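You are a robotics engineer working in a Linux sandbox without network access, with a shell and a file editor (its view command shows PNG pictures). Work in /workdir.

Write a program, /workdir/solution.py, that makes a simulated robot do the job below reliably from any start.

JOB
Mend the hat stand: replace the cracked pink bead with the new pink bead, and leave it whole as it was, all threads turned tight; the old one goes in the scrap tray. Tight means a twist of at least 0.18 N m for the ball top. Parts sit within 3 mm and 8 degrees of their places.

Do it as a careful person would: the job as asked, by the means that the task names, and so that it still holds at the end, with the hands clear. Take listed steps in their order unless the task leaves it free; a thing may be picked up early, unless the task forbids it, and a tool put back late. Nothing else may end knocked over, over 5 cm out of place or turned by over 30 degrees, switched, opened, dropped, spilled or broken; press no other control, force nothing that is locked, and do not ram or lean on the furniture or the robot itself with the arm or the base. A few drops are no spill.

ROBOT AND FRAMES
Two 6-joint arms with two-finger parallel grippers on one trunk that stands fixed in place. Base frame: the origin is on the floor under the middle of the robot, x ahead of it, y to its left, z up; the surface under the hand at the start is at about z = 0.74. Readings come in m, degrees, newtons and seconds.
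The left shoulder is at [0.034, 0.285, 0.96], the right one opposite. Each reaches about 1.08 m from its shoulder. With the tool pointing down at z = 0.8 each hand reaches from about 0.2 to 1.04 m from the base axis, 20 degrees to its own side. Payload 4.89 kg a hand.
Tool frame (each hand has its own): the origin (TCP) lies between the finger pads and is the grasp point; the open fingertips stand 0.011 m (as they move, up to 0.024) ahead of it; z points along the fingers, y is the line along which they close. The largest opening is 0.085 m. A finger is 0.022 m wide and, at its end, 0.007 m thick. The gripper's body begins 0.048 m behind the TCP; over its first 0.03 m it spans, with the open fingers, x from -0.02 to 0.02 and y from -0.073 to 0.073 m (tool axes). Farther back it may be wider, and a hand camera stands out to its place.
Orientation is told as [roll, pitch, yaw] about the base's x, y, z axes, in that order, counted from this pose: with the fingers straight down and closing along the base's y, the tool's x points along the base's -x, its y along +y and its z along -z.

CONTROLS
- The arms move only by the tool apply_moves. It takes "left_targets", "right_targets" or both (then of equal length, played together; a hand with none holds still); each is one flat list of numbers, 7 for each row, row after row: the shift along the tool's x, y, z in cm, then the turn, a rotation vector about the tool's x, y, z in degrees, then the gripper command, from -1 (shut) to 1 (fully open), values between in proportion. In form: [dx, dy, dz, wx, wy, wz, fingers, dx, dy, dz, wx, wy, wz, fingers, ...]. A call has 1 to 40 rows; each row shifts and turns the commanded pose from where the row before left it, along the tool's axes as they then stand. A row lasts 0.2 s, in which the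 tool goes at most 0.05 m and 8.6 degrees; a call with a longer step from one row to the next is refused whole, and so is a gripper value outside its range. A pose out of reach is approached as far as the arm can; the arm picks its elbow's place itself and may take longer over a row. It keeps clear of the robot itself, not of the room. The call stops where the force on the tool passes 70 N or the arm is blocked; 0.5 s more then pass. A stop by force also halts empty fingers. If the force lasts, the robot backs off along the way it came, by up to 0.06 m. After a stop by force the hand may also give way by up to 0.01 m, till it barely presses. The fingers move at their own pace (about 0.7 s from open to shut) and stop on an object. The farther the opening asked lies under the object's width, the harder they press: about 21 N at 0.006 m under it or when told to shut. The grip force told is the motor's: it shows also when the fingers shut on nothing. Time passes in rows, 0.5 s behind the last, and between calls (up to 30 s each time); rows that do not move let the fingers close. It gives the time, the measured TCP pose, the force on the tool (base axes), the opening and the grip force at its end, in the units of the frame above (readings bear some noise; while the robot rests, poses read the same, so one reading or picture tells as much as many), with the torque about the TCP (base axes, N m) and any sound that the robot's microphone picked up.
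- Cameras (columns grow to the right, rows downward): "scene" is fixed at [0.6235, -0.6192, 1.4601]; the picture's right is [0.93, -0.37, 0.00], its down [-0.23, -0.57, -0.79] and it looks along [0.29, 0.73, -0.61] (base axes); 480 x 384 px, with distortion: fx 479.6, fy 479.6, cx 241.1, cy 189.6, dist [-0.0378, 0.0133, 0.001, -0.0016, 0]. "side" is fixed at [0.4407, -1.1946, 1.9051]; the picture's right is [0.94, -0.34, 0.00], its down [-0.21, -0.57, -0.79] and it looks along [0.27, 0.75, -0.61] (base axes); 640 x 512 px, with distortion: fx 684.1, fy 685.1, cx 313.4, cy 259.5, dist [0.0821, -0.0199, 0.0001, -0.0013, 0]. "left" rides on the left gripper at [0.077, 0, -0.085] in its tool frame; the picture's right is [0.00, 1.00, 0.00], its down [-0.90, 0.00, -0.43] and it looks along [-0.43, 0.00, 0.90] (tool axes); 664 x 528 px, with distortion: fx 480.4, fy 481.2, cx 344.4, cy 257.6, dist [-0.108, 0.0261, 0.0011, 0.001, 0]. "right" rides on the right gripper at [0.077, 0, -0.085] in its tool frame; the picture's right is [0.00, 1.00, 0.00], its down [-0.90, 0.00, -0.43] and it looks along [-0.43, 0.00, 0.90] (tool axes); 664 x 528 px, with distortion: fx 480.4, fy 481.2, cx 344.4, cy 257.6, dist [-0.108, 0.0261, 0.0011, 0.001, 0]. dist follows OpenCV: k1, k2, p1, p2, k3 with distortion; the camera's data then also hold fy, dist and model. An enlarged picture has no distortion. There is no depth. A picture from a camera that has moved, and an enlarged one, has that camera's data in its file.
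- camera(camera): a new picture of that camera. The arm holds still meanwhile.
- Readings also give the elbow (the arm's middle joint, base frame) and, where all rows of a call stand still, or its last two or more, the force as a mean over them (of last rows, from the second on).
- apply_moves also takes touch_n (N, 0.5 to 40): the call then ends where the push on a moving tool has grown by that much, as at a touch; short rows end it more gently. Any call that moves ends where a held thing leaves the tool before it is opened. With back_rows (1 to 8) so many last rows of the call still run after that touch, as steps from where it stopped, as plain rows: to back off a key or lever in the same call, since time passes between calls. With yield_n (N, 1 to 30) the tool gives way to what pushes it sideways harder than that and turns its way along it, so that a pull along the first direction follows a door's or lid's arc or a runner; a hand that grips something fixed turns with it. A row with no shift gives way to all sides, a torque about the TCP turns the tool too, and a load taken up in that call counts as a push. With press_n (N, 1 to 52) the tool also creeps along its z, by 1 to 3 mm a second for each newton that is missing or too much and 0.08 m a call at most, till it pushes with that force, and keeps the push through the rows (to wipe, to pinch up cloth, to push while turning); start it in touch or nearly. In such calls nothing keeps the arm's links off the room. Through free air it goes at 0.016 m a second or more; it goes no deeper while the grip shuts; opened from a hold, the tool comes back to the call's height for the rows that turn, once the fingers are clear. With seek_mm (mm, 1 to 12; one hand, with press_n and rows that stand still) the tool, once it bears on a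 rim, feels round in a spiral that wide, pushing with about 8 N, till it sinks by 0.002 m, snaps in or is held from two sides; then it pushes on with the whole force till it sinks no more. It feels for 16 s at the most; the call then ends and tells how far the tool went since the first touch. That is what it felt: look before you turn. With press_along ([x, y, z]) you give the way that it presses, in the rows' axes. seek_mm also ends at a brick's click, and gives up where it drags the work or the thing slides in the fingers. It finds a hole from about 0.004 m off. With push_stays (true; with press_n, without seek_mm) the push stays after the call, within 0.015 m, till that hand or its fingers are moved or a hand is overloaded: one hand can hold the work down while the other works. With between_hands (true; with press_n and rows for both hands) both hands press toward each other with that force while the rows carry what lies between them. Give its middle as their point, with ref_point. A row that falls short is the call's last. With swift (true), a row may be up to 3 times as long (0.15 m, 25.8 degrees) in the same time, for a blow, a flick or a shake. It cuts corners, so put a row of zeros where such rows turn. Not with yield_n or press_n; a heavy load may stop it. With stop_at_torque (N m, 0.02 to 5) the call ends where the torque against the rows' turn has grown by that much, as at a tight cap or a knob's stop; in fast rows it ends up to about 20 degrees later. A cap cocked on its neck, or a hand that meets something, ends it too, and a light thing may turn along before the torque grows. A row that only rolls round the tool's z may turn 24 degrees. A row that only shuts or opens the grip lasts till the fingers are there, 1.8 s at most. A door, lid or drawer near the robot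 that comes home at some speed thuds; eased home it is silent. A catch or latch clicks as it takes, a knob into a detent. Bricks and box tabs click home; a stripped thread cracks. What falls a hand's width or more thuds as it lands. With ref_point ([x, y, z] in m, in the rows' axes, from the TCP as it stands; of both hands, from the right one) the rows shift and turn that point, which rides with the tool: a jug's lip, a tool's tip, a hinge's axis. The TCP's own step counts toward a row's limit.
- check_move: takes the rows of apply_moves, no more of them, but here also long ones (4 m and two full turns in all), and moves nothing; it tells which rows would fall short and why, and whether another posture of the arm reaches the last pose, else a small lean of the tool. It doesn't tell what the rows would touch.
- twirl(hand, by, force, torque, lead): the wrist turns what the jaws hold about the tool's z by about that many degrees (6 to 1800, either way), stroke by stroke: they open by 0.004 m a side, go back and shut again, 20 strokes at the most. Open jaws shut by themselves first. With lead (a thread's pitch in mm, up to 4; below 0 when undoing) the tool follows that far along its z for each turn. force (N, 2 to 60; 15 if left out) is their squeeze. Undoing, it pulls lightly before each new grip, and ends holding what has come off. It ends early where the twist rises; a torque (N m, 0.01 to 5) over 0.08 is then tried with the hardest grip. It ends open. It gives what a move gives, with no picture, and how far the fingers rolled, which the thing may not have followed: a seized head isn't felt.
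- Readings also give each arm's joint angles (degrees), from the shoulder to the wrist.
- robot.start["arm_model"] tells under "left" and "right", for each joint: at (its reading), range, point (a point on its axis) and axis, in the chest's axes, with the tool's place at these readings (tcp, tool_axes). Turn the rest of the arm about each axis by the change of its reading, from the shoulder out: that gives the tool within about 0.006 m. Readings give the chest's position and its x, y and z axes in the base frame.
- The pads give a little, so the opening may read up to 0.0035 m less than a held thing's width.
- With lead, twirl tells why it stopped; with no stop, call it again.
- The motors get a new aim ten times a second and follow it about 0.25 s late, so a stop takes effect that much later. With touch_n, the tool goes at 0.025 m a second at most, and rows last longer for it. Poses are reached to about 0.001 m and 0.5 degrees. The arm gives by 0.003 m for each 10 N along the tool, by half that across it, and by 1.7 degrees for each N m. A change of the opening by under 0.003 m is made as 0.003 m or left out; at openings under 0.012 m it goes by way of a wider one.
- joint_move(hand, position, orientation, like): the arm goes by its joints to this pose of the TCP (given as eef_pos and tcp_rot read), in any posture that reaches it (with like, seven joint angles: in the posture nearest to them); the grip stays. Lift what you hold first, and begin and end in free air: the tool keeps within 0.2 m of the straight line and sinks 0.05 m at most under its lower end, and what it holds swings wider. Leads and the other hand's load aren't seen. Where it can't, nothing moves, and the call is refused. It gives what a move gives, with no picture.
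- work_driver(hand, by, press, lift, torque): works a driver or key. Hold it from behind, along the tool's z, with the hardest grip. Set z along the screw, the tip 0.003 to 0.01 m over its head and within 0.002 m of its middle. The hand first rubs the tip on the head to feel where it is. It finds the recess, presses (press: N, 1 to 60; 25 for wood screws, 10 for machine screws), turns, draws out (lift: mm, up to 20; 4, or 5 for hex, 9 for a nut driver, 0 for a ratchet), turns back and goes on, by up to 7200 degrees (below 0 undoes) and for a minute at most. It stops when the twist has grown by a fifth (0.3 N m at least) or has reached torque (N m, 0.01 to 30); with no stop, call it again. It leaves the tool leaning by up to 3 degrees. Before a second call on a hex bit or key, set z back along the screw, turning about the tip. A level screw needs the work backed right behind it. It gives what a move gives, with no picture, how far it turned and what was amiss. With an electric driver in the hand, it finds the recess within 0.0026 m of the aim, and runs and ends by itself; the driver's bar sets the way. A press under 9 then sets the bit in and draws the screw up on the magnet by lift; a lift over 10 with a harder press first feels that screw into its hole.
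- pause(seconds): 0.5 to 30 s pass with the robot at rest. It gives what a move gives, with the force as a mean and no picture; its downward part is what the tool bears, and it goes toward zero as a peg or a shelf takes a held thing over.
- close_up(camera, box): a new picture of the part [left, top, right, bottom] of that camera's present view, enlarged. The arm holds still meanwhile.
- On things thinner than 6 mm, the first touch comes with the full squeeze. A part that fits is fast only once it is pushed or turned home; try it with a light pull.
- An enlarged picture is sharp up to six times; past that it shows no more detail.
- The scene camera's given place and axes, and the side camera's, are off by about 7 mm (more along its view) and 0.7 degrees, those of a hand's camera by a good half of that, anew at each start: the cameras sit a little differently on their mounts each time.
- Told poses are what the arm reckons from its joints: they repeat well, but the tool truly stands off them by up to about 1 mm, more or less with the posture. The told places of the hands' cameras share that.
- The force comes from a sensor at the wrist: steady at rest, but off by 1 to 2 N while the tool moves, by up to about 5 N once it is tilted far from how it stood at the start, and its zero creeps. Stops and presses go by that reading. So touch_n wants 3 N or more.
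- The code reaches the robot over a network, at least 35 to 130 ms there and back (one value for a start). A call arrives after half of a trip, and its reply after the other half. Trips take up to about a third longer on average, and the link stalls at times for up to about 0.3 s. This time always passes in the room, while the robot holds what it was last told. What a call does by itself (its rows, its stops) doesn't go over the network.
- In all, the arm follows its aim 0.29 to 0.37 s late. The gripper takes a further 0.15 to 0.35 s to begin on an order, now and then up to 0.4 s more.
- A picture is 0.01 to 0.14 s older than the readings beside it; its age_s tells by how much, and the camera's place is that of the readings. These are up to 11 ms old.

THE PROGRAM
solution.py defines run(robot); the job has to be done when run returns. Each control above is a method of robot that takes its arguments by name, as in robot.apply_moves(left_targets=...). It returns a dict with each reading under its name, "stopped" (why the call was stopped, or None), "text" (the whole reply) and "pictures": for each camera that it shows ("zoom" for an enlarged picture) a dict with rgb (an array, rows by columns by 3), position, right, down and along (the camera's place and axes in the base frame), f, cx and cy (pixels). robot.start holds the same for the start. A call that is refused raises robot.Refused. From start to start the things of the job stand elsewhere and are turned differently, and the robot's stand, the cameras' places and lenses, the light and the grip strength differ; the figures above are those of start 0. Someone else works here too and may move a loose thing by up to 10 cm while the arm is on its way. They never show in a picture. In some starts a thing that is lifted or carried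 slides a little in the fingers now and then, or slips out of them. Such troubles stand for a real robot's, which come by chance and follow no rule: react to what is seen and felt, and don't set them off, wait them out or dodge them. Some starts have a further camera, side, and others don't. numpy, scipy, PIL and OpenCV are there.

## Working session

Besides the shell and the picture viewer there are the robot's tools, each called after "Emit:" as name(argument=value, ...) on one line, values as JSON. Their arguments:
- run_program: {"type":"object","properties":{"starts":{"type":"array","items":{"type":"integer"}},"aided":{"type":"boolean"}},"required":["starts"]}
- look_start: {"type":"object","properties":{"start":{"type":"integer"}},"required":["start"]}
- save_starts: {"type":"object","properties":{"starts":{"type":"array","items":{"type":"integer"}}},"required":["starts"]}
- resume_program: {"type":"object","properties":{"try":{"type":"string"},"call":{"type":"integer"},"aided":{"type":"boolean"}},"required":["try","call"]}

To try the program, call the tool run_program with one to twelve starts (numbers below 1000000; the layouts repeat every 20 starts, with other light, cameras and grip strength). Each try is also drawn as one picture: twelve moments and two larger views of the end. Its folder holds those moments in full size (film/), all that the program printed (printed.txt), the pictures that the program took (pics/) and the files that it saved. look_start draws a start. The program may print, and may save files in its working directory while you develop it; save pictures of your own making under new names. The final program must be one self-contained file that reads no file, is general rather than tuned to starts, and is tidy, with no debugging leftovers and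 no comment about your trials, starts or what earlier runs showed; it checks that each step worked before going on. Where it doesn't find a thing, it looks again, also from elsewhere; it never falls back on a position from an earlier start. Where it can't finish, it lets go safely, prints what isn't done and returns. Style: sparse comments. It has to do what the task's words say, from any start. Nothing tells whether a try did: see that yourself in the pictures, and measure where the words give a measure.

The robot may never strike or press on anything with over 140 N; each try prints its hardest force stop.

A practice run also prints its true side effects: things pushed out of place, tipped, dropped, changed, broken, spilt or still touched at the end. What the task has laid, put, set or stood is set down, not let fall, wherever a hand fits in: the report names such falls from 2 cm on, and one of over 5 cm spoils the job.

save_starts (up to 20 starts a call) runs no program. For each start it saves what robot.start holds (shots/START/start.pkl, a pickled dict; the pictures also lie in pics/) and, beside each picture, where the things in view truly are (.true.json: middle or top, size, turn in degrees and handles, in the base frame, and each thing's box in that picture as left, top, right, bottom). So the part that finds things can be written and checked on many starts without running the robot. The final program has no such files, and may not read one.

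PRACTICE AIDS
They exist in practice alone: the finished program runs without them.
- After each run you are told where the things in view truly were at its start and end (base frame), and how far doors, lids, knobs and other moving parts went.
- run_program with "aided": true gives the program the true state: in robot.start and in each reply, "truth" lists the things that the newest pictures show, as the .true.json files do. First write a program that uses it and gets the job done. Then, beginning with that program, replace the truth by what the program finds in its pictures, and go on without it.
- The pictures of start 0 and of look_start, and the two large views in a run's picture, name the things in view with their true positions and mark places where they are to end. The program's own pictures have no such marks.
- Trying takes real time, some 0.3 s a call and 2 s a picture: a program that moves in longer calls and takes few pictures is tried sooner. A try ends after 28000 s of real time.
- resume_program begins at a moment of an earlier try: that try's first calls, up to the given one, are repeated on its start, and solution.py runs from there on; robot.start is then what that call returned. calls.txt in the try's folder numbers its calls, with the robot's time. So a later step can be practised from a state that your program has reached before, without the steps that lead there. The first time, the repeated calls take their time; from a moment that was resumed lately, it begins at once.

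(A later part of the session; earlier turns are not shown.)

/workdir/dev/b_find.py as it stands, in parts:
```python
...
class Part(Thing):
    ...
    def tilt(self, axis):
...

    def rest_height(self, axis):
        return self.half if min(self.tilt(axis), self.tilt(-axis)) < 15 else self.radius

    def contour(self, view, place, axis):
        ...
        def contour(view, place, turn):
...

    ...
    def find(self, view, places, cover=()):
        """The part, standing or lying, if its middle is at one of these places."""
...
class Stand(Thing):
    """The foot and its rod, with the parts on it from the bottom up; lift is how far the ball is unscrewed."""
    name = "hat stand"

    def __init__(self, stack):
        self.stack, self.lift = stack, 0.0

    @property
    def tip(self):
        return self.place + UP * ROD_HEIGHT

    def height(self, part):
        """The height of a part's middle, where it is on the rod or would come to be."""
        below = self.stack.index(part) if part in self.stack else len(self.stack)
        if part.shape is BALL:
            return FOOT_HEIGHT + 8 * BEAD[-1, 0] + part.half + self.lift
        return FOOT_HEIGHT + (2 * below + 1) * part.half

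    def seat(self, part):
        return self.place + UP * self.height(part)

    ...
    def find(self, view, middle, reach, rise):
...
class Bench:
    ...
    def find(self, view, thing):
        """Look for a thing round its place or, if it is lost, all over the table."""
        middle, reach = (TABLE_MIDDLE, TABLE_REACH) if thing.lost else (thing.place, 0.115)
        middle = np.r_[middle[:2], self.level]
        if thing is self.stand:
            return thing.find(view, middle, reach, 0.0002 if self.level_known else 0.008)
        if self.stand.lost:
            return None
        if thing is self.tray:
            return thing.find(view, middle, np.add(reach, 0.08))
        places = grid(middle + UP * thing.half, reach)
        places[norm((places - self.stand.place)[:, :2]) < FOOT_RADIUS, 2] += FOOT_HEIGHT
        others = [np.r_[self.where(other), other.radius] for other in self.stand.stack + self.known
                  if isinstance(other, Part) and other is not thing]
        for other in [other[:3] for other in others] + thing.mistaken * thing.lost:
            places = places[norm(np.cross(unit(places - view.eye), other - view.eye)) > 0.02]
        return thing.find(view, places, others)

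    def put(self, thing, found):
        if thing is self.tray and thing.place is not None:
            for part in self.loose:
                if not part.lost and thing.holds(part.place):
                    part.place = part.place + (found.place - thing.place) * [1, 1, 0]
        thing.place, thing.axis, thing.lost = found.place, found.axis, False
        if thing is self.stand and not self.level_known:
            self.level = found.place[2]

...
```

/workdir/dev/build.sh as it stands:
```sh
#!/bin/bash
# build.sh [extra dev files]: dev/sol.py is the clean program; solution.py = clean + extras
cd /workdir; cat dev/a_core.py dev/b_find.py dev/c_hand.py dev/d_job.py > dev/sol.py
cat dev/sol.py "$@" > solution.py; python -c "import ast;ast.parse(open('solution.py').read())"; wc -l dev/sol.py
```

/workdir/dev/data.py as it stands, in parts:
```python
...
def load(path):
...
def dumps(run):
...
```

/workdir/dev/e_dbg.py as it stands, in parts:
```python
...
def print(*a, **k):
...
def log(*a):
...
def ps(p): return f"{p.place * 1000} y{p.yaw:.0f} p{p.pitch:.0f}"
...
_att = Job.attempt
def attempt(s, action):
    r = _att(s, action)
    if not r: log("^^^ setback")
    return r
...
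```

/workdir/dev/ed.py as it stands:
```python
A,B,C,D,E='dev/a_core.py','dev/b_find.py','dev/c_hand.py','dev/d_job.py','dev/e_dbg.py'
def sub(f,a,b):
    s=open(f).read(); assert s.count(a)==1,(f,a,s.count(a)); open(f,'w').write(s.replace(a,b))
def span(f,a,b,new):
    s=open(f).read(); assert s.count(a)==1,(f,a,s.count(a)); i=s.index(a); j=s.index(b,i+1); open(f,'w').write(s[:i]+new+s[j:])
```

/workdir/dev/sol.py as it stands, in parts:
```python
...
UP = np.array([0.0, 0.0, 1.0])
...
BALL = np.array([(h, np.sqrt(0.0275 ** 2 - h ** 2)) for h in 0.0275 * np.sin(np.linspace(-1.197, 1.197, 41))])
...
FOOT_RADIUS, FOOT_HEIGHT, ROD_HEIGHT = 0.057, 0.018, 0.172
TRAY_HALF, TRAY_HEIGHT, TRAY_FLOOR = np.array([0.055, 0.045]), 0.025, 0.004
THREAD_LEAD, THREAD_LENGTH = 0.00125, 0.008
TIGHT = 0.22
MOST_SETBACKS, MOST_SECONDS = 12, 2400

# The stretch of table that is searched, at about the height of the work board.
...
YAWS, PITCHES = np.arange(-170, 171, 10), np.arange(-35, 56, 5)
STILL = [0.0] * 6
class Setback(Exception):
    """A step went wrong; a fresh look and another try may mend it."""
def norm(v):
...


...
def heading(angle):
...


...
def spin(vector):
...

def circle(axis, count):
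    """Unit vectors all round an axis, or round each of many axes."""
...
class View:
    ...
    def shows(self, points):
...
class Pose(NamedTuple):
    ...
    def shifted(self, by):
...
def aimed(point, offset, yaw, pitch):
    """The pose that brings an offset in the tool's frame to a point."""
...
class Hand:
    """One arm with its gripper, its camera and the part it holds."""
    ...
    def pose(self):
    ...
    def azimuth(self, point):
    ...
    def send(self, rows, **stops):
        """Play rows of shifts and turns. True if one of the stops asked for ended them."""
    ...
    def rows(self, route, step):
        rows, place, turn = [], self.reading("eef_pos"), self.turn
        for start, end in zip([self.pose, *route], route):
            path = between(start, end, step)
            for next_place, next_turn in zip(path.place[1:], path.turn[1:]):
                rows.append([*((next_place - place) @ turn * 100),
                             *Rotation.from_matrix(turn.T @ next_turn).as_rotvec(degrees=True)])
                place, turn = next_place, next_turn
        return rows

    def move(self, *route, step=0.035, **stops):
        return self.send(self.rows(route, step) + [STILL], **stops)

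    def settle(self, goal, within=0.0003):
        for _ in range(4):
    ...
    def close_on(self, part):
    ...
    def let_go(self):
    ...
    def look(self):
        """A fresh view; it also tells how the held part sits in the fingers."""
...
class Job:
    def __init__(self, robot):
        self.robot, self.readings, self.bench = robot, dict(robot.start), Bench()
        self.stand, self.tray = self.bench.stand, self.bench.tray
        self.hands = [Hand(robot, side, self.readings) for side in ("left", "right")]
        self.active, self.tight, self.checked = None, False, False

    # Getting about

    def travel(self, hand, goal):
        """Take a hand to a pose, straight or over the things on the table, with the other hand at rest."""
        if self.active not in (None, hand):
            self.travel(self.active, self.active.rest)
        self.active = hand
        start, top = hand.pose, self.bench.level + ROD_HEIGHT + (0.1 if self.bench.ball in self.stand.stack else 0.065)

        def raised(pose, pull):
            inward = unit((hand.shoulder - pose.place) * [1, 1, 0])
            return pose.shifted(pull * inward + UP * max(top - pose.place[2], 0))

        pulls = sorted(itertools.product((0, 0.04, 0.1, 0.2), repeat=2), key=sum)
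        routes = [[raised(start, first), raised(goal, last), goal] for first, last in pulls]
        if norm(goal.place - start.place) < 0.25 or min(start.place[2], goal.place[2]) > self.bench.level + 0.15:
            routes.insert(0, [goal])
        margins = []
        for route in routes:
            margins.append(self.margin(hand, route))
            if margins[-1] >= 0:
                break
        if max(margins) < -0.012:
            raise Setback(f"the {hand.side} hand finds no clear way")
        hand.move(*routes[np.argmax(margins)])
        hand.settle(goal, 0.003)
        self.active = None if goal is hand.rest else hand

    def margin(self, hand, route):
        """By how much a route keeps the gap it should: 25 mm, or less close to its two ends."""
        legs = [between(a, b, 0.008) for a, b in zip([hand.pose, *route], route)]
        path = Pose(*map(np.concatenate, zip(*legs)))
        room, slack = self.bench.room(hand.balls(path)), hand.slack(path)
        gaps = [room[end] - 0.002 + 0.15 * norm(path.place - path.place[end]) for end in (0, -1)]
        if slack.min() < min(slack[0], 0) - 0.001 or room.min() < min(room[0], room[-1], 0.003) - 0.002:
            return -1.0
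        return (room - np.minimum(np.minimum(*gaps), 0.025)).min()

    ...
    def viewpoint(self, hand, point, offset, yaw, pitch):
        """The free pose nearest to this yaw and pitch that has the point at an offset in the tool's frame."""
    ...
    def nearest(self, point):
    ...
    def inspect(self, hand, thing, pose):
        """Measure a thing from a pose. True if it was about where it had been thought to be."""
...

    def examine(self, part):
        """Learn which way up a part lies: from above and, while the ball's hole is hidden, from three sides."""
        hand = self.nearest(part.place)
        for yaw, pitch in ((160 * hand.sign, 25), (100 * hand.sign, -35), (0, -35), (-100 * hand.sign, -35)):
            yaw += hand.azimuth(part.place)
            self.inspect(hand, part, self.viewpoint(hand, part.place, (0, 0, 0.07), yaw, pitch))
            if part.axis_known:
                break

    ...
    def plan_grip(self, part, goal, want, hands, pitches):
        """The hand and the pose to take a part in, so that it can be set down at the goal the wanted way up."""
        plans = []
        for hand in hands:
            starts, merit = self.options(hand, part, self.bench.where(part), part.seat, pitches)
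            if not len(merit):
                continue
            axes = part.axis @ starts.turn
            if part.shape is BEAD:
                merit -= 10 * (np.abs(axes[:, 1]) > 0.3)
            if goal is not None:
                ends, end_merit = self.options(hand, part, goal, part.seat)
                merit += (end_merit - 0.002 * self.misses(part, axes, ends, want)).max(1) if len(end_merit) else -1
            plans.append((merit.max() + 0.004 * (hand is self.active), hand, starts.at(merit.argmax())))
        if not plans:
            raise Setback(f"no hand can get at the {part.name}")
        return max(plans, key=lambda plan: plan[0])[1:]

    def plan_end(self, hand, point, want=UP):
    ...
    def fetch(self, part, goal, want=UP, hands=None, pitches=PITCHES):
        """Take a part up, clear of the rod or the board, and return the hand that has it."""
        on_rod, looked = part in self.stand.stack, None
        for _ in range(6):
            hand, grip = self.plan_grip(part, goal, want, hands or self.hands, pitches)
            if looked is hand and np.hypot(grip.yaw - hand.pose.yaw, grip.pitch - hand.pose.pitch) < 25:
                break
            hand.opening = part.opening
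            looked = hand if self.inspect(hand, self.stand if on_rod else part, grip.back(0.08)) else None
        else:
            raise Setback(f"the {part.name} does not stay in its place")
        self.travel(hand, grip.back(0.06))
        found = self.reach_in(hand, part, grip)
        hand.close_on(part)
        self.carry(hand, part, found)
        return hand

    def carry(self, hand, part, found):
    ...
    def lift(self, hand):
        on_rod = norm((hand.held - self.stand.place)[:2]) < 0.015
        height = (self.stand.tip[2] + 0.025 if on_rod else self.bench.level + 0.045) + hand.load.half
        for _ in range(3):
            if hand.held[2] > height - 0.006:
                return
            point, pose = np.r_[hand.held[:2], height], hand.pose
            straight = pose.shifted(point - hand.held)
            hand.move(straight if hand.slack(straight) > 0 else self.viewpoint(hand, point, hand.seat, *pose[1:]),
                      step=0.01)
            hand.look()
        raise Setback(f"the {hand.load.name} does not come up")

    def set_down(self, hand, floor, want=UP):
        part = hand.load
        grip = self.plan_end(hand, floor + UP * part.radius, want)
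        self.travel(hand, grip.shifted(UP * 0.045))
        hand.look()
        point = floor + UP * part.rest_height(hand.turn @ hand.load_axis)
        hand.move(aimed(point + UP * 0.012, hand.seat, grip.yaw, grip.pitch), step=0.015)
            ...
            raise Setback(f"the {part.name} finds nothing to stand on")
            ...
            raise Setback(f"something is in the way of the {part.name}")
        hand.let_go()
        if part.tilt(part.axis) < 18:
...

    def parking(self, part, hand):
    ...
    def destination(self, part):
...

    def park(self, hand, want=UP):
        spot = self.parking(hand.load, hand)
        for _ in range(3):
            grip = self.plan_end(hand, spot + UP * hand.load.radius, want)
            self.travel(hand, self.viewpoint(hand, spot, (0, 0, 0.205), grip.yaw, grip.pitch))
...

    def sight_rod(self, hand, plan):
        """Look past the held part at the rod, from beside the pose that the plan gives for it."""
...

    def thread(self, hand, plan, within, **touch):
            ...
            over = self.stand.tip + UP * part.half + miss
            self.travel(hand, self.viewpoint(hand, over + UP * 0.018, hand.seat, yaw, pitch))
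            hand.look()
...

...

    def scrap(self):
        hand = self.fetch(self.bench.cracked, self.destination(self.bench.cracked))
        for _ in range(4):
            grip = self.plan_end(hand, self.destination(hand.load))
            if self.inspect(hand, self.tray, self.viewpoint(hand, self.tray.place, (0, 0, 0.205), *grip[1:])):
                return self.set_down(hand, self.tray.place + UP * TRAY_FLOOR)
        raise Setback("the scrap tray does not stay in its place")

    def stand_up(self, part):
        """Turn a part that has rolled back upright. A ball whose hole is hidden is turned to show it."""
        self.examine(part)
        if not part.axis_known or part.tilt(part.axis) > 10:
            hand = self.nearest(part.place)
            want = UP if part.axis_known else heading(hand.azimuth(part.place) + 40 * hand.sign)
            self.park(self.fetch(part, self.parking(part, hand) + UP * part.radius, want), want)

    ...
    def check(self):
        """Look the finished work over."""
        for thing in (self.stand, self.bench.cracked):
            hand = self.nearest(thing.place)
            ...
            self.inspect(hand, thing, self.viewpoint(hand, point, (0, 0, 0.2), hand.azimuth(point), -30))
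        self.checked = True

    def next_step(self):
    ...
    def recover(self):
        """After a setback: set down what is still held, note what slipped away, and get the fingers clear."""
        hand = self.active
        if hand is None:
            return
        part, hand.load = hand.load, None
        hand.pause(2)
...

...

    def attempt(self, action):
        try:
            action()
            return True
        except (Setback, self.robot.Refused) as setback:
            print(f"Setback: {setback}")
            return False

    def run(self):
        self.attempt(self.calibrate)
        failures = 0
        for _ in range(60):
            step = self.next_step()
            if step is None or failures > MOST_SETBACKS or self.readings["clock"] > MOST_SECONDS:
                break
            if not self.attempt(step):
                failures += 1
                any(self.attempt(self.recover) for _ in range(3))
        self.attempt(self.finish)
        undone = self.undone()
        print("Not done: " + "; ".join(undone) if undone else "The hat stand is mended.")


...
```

```bash
cd /workdir && python - <<'E'
import sys; sys.path.insert(0,'dev')
from ed import *
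sub(A,"np.array([0.055, 0.045]), 0.025, 0.004","np.array([0.0535, 0.0435]), 0.025, 0.004\nBOARD_THICKNESS = 0.009")
sub(A,"MOST_SETBACKS, MOST_SECONDS = 12, 2400","MOST_SETBACKS, MOST_SECONDS = 20, 3000")
sub(B,'''        places[norm((places - self.stand.place)[:, :2]) < FOOT_RADIUS, 2] += FOOT_HEIGHT
''','''        off_board = places - UP * BOARD_THICKNESS
        places[norm((places - self.stand.place)[:, :2]) < FOOT_RADIUS, 2] += FOOT_HEIGHT
        places = np.concatenate([places, off_board])
''')
sub(B,'''        thing.place, thing.axis, thing.lost = found.place, found.axis, False
''','''        if thing is self.ball and not thing.lost and norm(found.place - thing.place) > 0.015:
            thing.axis_known = False
        thing.place, thing.axis, thing.lost = found.place, found.axis, False
''')
sub(C,'''                place, turn = next_place, next_turn
        return rows

    def move(self, *route, step=0.035, **stops):
        return self.send(self.rows(route, step) + [STILL], **stops)
''','''                place, turn = next_place, next_turn
            rows.append(STILL)
        return rows

    def move(self, *route, step=0.035, **stops):
        return self.send(self.rows(route, step), **stops)
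''')
sub(D,'''            routes.insert(0, [goal])
        margins = []
''','''            routes.insert(0, [goal])
        if hand.load:
            routes = sorted(routes + self.low_routes(hand, goal), key=lambda route: self.exposure([start, *route]))
        margins = []
''')
sub(D,'''        hand.move(*routes[np.argmax(margins)])
''','''        hand.move(*routes[np.argmax(margins)], step=0.025 if hand.load else 0.035)
''')
sub(D,'''    def margin(self, hand, route):
''','''    def low_routes(self, hand, goal):
        """Ways that keep a held part close over the board and climb only beside the stand."""
        def ramp(pose, aside, height):
            held = pose.place + pose.turn @ hand.seat
            down = UP * (self.bench.level + hand.load.half + height - held[2])
            if norm((held - self.stand.place)[:2]) > 0.1 or down[2] > -0.05:
                return [pose.shifted(down)]
            out = (self.stand.place + aside - held) * [1, 1, 0]
            return [pose.shifted(0.65 * out), pose.shifted(out + down)]

        start, asides = hand.pose, np.concatenate([radius * circle(UP, 12) for radius in (0.11, 0.14, 0.17)])
        return [ramp(start, aside, height) + ramp(goal, aside, height)[::-1] + [goal]
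                for aside, height in itertools.product(asides, (CARRY_HEIGHT, 0.035, 0.05, 0.08))]

    def exposure(self, poses):
        """A route's length, weighted by how far a held part would fall."""
        places = np.array([pose.place for pose in poses])
        return norm(np.diff(places, axis=0)) @ ((places[1:, 2] + places[:-1, 2]) / 2 - self.bench.level)

    def margin(self, hand, route):
''')
sub(A,"TIGHT = 0.22\n","TIGHT = 0.22\nCARRY_HEIGHT = 0.02\n")
sub(D,"(self.stand.tip[2] + 0.025 if on_rod else self.bench.level + 0.045) + hand.load.half","(self.stand.tip[2] + 0.014 if on_rod else self.bench.level + CARRY_HEIGHT) + hand.load.half")
sub(D,"if hand.held[2] > height - 0.006:","if hand.held[2] > height - 0.004:")
span(D,"    def set_down(","        hand.let_go()",'''    def set_down(self, hand, floor, want=UP, hover=CARRY_HEIGHT):
        part = hand.load
        grip = self.plan_end(hand, floor + UP * part.half, want)
        self.travel(hand, grip.shifted(UP * hover))
        hand.look()
        point = floor + UP * part.rest_height(hand.turn @ hand.load_axis)
        for height, step in ((0.008, 0.005), (-0.016, 0.002)):
            if hand.move(aimed(point + UP * height, hand.seat, grip.yaw, grip.pitch), step=step, touch_n=4):
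                break
        else:
            raise Setback(f"the {part.name} finds nothing to stand on")
        if hand.held[2] > point[2] + 0.006:
            raise Setback(f"something is in the way of the {part.name}")
''')
span(D,"    def park(","    def sight_rod(",'''    def park(self, hand, want=UP):
        self.set_down(hand, self.parking(hand.load, hand), want)

''')
span(D,"    def scrap(","    def stand_up(",'''    def scrap(self):
        part = self.bench.cracked
        self.look_at(self.tray, self.plan_grip(part, self.destination(part), UP, self.hands, PITCHES)[0])
        hand = self.fetch(part, self.destination(part))
        self.set_down(hand, self.tray.place + UP * TRAY_FLOOR, hover=TRAY_HEIGHT + 0.012)

''')
sub(D,'''    def examine(self, part):
''','''    def look_at(self, thing, hand):
        point = self.stand.tip - UP * 0.06 if thing is self.stand else thing.place
        self.inspect(hand, thing, self.viewpoint(hand, point, (0, 0, 0.2), hand.azimuth(point), -25))

    def examine(self, part):
''')
span(D,'''        for thing in (self.stand, self.bench.cracked):''','''        self.checked = True''','''        for thing in (self.stand, self.tray, self.bench.cracked):
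            self.look_at(thing, self.nearest(thing.place))
''')
sub(D,'''        if not part.axis_known or part.tilt(part.axis) > 10:
            hand = self.nearest(part.place)
            want = UP if part.axis_known else heading(hand.azimuth(part.place) + 40 * hand.sign)
''','''        if not part.upright:
            hand, want = self.nearest(part.place), UP
            if not part.axis_known:
                part.axis, want = UP, heading(hand.azimuth(part.place) + 40 * hand.sign)
''')
sub(D,'''            if not part.axis_known or part.tilt(part.axis) > 10:
''','''            if not part.upright:
''')
sub(B,'''    def rest_height(self, axis):
''','''    @property
    def upright(self):
        return self.axis_known and self.tilt(self.axis) < 10

    def rest_height(self, axis):
''')
# fetch: shun grips that failed, notice a ball that has rolled
sub(D,'''        on_rod, looked = part in self.stand.stack, None
        for _ in range(6):
            hand, grip = self.plan_grip(part, goal, want, hands or self.hands, pitches)
''','''        on_rod, upright, looked = part in self.stand.stack, part.upright, None
        for _ in range(6):
            hand, grip = self.trying = self.plan_grip(part, goal, want, hands or self.hands, pitches)
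            if part.shape is BALL and upright and not part.upright:
                raise Setback(f"the {part.name} has rolled")
''')
sub(D,'''        hand.close_on(part)
        self.carry(hand, part, found)
''','''        hand.close_on(part)
        self.trying, self.shunned = None, []
        self.carry(hand, part, found)
''')
sub(D,'''            if goal is not None:
                ends, end_merit''','''            for other, failed in self.shunned:
                merit -= 0.02 * (other is hand) * (np.hypot(starts.yaw - failed.yaw, starts.pitch - failed.pitch) < 35)
            if goal is not None:
                ends, end_merit''')
sub(D,'''        self.active, self.tight, self.checked = None, False, False
''','''        self.active, self.tight, self.checked = None, False, False
        self.trying, self.shunned, self.setbacks = None, [], []
''')
sub(D,'''        hand = self.active
        if hand is None:
            return
''','''        if self.trying:
            self.shunned.append(self.trying)
        hand, self.trying = self.active, None
        if hand is None:
            return
''')
span(D,"    def attempt(","        self.attempt(self.finish)",'''    def attempt(self, action):
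        try:
            action()
            return True
        except (Setback, self.robot.Refused) as setback:
            print(f"Setback: {setback}")
            return False

    def run(self):
        self.attempt(self.calibrate)
        failures = in_a_row = 0
        while failures < MOST_SETBACKS and in_a_row < 5 and self.readings["clock"] < MOST_SECONDS:
            step = self.next_step()
            if step is None:
                break
            if self.attempt(step):
                in_a_row = 0
            else:
                failures, in_a_row = failures + 1, in_a_row + 1
                any(self.attempt(self.recover) for _ in range(3))
''')
sub(D,"self.trying, self.shunned, self.setbacks = None, [], []","self.trying, self.shunned = None, []")
sub(D,"over + UP * 0.018","over + UP * 0.016")
open(E,'a').write('''
_mv = Hand.move
def move(s, *route, **k):
    if s.load and len(route) > 1: log("  route", *[ps(p) for p in [s.pose, *route]])
    return _mv(s, *route, **k)
Hand.move = move
''')
E
dev/build.sh dev/e_dbg.py dev/f_drop.py; python dev/t7.py 'runs/012_start5[04]' 'runs/012_start48' | cut -c1-150
cat > dev/t9.py <<'E'
from data import *
n=bad=0; E=[]
for run in sorted(sum((glob.glob(a) for a in sys.argv[1:]),[])):
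    for d,v,b in dumps(run):
        if 'scrap' not in d['truth'] or b.stand.lost: continue
        p=np.r_[d['truth']['scrap']['top'][:2],b.level]; T=spin(UP*np.radians(d['truth']['scrap']['yaw']))
        if v.shows(b.tray.contour(v,p,T)[0]).mean()<0.99 or (p-v.eye)@v.axes[2]<0.1: continue
        r=b.find(v,b.tray); n+=1
        if not r: bad+=1; print(run,d['n'],d['wanted'],round(norm(p-v.eye),2))
        else: E.append(norm((r.place-p)[:2]))
print(n,bad,np.percentile(E,[50,90,100])*1000)
E
python dev/t9.py 'runs/011_*' 'runs/012_start4[18]'
```

```text
1501 dev/sol.py
runs/012_start48 208 new pink bead (np.float64(0.73), np.float64(0.2), 22) 120 0.26
runs/012_start48 211 new pink bead None 120 0.62
runs/012_start48 214 new pink bead (np.float64(0.66), np.float64(2.4), 27) 120 0.27
runs/012_start48 217 new pink bead (np.float64(0.68), np.float64(5.4), 17) 120 0.27
runs/012_start48 220 new pink bead (np.float64(0.68), np.float64(2.6), 10) 120 0.25
runs/012_start48 223 new pink bead (np.float64(0.67), np.float64(1.0), 17) 120 0.25
runs/012_start48 647 cracked pink bead (np.float64(0.68), np.float64(36.9), 88) 0 0.27
runs/012_start50 302 ball top (np.float64(0.72), np.float64(1.7), 0) 82 0.16
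runs/012_start50 337 ball top None 0 0.23
runs/012_start50 378 ball top None 0 0.22
runs/012_start50 417 ball top None 0 0.23
runs/012_start50 454 ball top None 0 0.23
runs/012_start50 495 ball top None 0 0.22
runs/012_start50 536 ball top None 0 0.22
runs/012_start50 574 ball top None 0 0.23
runs/012_start50 649 ball top None 0 0.22
runs/012_start50 690 ball top None 0 0.22
runs/012_start50 731 ball top None 0 0.23
runs/012_start50 769 ball top None 0 0.23
runs/012_start50 806 ball top None 0 0.22
runs/012_start54 309 ball top (np.float64(0.62), np.float64(15.6), 0) 0 0.17
194 21
runs/012_start41 361 ball top 0.55
56 1 [ 2.68  7.93 18.96]
```

```bash
cd /workdir; wc -l dev/*.py; cat dev/build.sh; cat dev/a_core.py
```

```text
   227 dev/a_core.py
   413 dev/b_find.py
   252 dev/c_hand.py
   609 dev/d_job.py
    38 dev/data.py
    84 dev/e_dbg.py
     5 dev/ed.py
    21 dev/f_drop.py
    49 dev/lib0.py
    79 dev/lib1.py
     9 dev/mont.py
    18 dev/p1.py
    25 dev/p2.py
    24 dev/p3.py
    23 dev/p4.py
   132 dev/p5.py
    14 dev/p6.py
  1501 dev/sol.py
    11 dev/t1.py
    16 dev/t2.py
     9 dev/t3.py
    14 dev/t4.py
    15 dev/t5.py
    16 dev/t6.py
    11 dev/t7.py
     9 dev/t8.py
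    11 dev/t9.py
    52 dev/t_ba.py
    12 dev/t_board.py
    23 dev/t_close.py
    33 dev/t_col.py
    17 dev/t_f2.py
    43 dev/t_f3.py
    36 dev/t_fing.py
    12 dev/t_pink.py
    18 dev/t_prof.py
    22 dev/t_shape.py
    30 dev/t_shape2.py
    17 dev/t_surv.py
    10 dev/t_told.py
    11 dev/t_told2.py
    50 dev/v0.py
    21 dev/x1.py
  4042 total
#!/bin/bash
# build.sh [extra dev files]: dev/sol.py is the clean program; solution.py = clean + extras
cd /workdir; cat dev/a_core.py dev/b_find.py dev/c_hand.py dev/d_job.py > dev/sol.py
cat dev/sol.py "$@" > solution.py; python -c "import ast;ast.parse(open('solution.py').read())"; wc -l dev/sol.py
"""Mend the hat stand: swap its cracked pink bead for the new one and screw the ball top tight again."""
import itertools
from typing import NamedTuple

import cv2
import numpy as np
from scipy.ndimage import gaussian_filter1d
from scipy.spatial.distance import cdist
from scipy.spatial.transform import Rotation

UP = np.array([0.0, 0.0, 1.0])
TOOL_DOWN = np.diag([-1.0, 1.0, -1.0])

# Turned shapes as rings of (height, radius) about their middle, in metres.
BEAD = np.array([(0.018 * h, np.sqrt(0.02305 ** 2 - (0.0169 * h) ** 2)) for h in np.linspace(-1, 1, 13)])
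BALL = np.array([(h, np.sqrt(0.0275 ** 2 - h ** 2)) for h in 0.0275 * np.sin(np.linspace(-1.197, 1.197, 41))])
ROD = np.array([(-0.15, 0.004), (-0.001, 0.004), (0.0, 0.003)])
FOOT_RADIUS, FOOT_HEIGHT, ROD_HEIGHT = 0.057, 0.018, 0.172
TRAY_HALF, TRAY_HEIGHT, TRAY_FLOOR = np.array([0.0535, 0.0435]), 0.025, 0.004
BOARD_THICKNESS = 0.009
THREAD_LEAD, THREAD_LENGTH = 0.00125, 0.008
TIGHT = 0.22
CARRY_HEIGHT = 0.02
MOST_SETBACKS, MOST_SECONDS = 20, 3000

# The stretch of table that is searched, at about the height of the work board.
TABLE_MIDDLE, TABLE_REACH = np.array([0.74, 0.0, 0.749]), (0.33, 0.7)

YAWS, PITCHES = np.arange(-170, 171, 10), np.arange(-35, 56, 5)
STILL = [0.0] * 6


class Setback(Exception):
    """A step went wrong; a fresh look and another try may mend it."""


def norm(v):
    return np.linalg.norm(v, axis=-1)


def unit(v):
    return v / np.maximum(norm(v), 1e-12)[..., None]


def wrap(angle):
    return (angle + 180) % 360 - 180


def heading(angle):
    return np.array([np.cos(np.radians(angle)), np.sin(np.radians(angle)), 0.0])


def bearing(v):
    return np.degrees(np.arctan2(v[..., 1], v[..., 0]))


def dot(a, b):
    return (a * b).sum(-1)


def degrees_of(cosine):
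    return np.degrees(np.arccos(np.clip(cosine, -1, 1)))


def orient(yaw, pitch=0.0, roll=0.0):
    angles = np.stack(np.broadcast_arrays(roll, pitch, yaw), -1)
    return Rotation.from_euler("xyz", angles, degrees=True).as_matrix() @ TOOL_DOWN


def spin(vector):
    return Rotation.from_rotvec(vector).as_matrix()


def circle(axis, count):
    """Unit vectors all round an axis, or round each of many axes."""
    first = unit(np.cross(axis, [0.13, 0.99, 0.05]))[..., None, :]
    angles = np.linspace(0, 2 * np.pi, count, endpoint=False)[:, None]
    return np.cos(angles) * first + np.sin(angles) * np.cross(axis[..., None, :], first)


def sample(image, uv):
    flat = np.asarray(uv, np.float32).reshape(-1, 2)
    padded = np.resize(flat, (len(flat) // 1024 + 1, 1024, 2))
    values = cv2.remap(image, padded, None, cv2.INTER_LINEAR, borderMode=cv2.BORDER_REPLICATE)
    return values.reshape(-1, *image.shape[2:])[:len(flat)].reshape(np.shape(uv)[:-1] + image.shape[2:])


class View:
    """A picture with its camera's place, and a mask of what the robot's own hand hides.

    A hand's camera is calibrated on the fingers, so what error it has left is a lean about the tcp.
    """

    def __init__(self, picture, eye=None, axes=None, tcp=None):
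        self.tcp = tcp
        self.rgb = cv2.GaussianBlur(picture["rgb"].astype(np.float32), (0, 0), 0.6)
        self.eye = np.array(picture["position"] if eye is None else eye, float)
        self.axes = np.array([picture[k] for k in ("right", "down", "along")] if axes is None else axes, float)
        self.focal = np.array([picture["f"], picture.get("fy", picture["f"])])
        self.middle = np.array([picture["cx"], picture["cy"]])
        self.dist = np.array(picture.get("dist", np.zeros(5)), float)
        self.open = np.zeros(self.rgb.shape[:2], np.float32)
        self.open[3:-3, 3:-3] = 1
        self.tone = np.log(self.rgb + 10)
        self.red, self.blue = (self.tone[..., k] - self.tone[..., 1] for k in (0, 2))

    def colour(self, name):
        """How well each pixel fits a colour, from 0 to 1."""
        red, blue = self.red, self.blue
        excess = {"pink": np.minimum(red + blue - 0.14, red - 0.1), "teal": -red - 0.08,
                  "yellow": -blue - 1.5 * red - 0.25,
                  "wood": np.minimum(np.minimum(red - blue - 0.2, 0.2 - red - blue), 2.2 * red + blue + 0.3),
                  "grey": np.minimum(np.minimum(blue + 0.24, 0.3 - np.abs(red)),
                                     0.5 * (np.median(self.tone[..., 1]) - 0.1 - self.tone[..., 1]))}[name]
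        return np.clip(excess / 0.08, 0, 1) * self.open

    def project(self, points):
        q = (points - self.eye) @ self.axes.T
        x, y = (np.clip(q[..., k] / np.maximum(q[..., 2], 1e-3), -1.5, 1.5) for k in (0, 1))
        k1, k2, p1, p2, _ = self.dist
        r2 = x * x + y * y
        gain = 1 + k1 * r2 + k2 * r2 * r2
        u = x * gain + 2 * p1 * x * y + p2 * (r2 + 2 * x * x)
        v = y * gain + p1 * (r2 + 2 * y * y) + 2 * p2 * x * y
        return np.stack([u, v], -1) * self.focal + self.middle

    def ray(self, uv):
        flat = ((np.asarray(uv, float) - self.middle) / self.focal).reshape(-1, 1, 2)
        xy = cv2.undistortPoints(flat, np.eye(3), self.dist).reshape(np.shape(uv))
        return unit(np.concatenate([xy, np.ones_like(xy[..., :1])], -1) @ self.axes)

    def shows(self, points):
        return sample(self.open, self.project(points)) > 0.5

    def hide(self, points):
        hull = cv2.convexHull(np.round(self.project(points)).astype(np.int32))
        cv2.fillConvexPoly(self.open, hull, 0)


def find_edges(image, uv, outward, span, rising=False):
    """The strongest edge across each contour point, and its contrast."""
    steps = np.arange(-span - 2, span + 2.01, 0.5)
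    line = uv[:, None] + outward[:, None] * steps[:, None]
    aside = outward[:, None, ::-1] * [1, -1]
    profile = sum(sample(image, line + k * aside) for k in (-1.2, 0, 1.2)) / 3
    slope = gaussian_filter1d(profile, 2.0, axis=1, order=1, mode="nearest")
    power = slope.sum(-1) if rising else norm(slope)
    level = norm(gaussian_filter1d(profile, 3.0, axis=1, mode="nearest")) + 40
    best = 4 + np.argmax((power / level * (1 - 0.5 * (steps / (span + 2)) ** 2))[:, 4:-4], axis=1)
    index = np.arange(len(uv))
    before, peak, after = (power[index, best + k] for k in (-1, 0, 1))
    shift = np.clip(0.5 * (before - after) / np.minimum(before - 2 * peak + after, -1e-9), -1, 1)
    return uv + outward * (steps[best] + 0.5 * shift)[:, None], peak / level[index, best]


def fit(views, contour, place, turn, leeway, spans, rising=False, near=1.0):
    """Shift and turn a model until its contour lies on the pictures' edges.

    contour(view, place, turn) gives points and the normals of their planes of sight; leeway is
    the doubt in the first place and turn. Returns place, turn and the share of the contour found.
    """
    moved, prior, share = np.zeros(6), np.diag(1 / np.square(leeway)), 0.0
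    for span in spans:
        rows, gaps, contrasts = [], [], []
        for view in views:
            points, normals = contour(view, place, turn)
            seen = view.shows(points)
            if seen.sum() < 8:
                continue
            points, normals = points[seen], normals[seen]
            uv = view.project(points)
            edges, contrast = find_edges(view.rgb, uv, unit(view.project(points + 1e-4 * normals) - uv), span, rising)
            scale = view.focal[0] / norm(points - view.eye)
            rows.append(np.c_[normals, np.cross(points - place, normals)] * scale[:, None])
            gaps.append((view.ray(edges) * normals).sum(1) * view.focal[0])
            contrasts.append(contrast)
        if not rows:
            return place, turn, 0.0
        rows, gaps, contrasts = (np.concatenate(a) for a in (rows, gaps, contrasts))
        step = np.zeros(6)
        for width in np.geomspace(span, max(span / 5, 0.6), 8):
            weights = np.clip(contrasts / 0.01, 0, 1) / (1 + ((gaps - rows @ step) / width) ** 2) ** 2 / width ** 2
            step = np.linalg.solve(rows.T * weights @ rows + prior, rows.T @ (weights * gaps) - prior @ moved)
        share = np.mean((np.abs(gaps - rows @ step) < near) & (contrasts > 0.004))
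        place, turn, moved = place + step[:3], spin(step[3:]) @ turn, moved + step
    return place, turn, share


def silhouette(view, shape, centre, axis, count=64):
    """Outline of a convex turned shape, given as rings (height, radius)."""
    far, sight = norm(centre - view.eye), unit(centre - view.eye)
    normals = across = circle(sight, count)
    for _ in range(3):
        along = normals @ axis
        radial = normals - np.outer(along, axis)
        extent = np.outer(along, shape[:, 0]) + np.outer(norm(radial), shape[:, 1])
        sine = np.minimum(extent.max(1, keepdims=True) / far, 0.9)
        normals = np.sqrt(1 - sine ** 2) * across - sine * sight
    rings = shape[extent.argmax(1)]
    return centre + rings[:, :1] * axis + rings[:, 1:] * unit(radial), normals


def lines(view, points, tangents):
    return points, unit(np.cross(tangents, points - view.eye))


def rim(view, centre, axis, radius, count):
    spokes = circle(axis, count)
    return lines(view, centre + radius * spokes, np.cross(axis, spokes))


def join(parts):
    return tuple(np.concatenate(a) for a in zip(*parts))


def finger_edges(view, place, turn, width):
    """Straight edges of the two open finger pads."""
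    ends = [((-11.1, 0, 2), (-11.1, 0, -20), 12), ((-5, 0, 11.4), (6, 0, 11.4), 10),
            ((9.5, 1, 9.7), (9.5, 5, 9.7), 8), ((11, 6.3, 6), (11, 6.3, 2), 5)]
    parts = []
    for side, (first, last, count) in itertools.product((1, -1), ends):
        local = (np.linspace(first, last, count) / 1000 + [0, width / 2, 0]) * [1, side, 1]
        points = place + local @ turn.T
        normals = lines(view, points, points[-1] - points[0])[1]
        inside = place + turn @ [0, side * (width / 2 + 0.003), -0.005]
        parts.append((points, normals * np.sign(normals @ (view.eye - inside))[:, None]))
    return join(parts)
```

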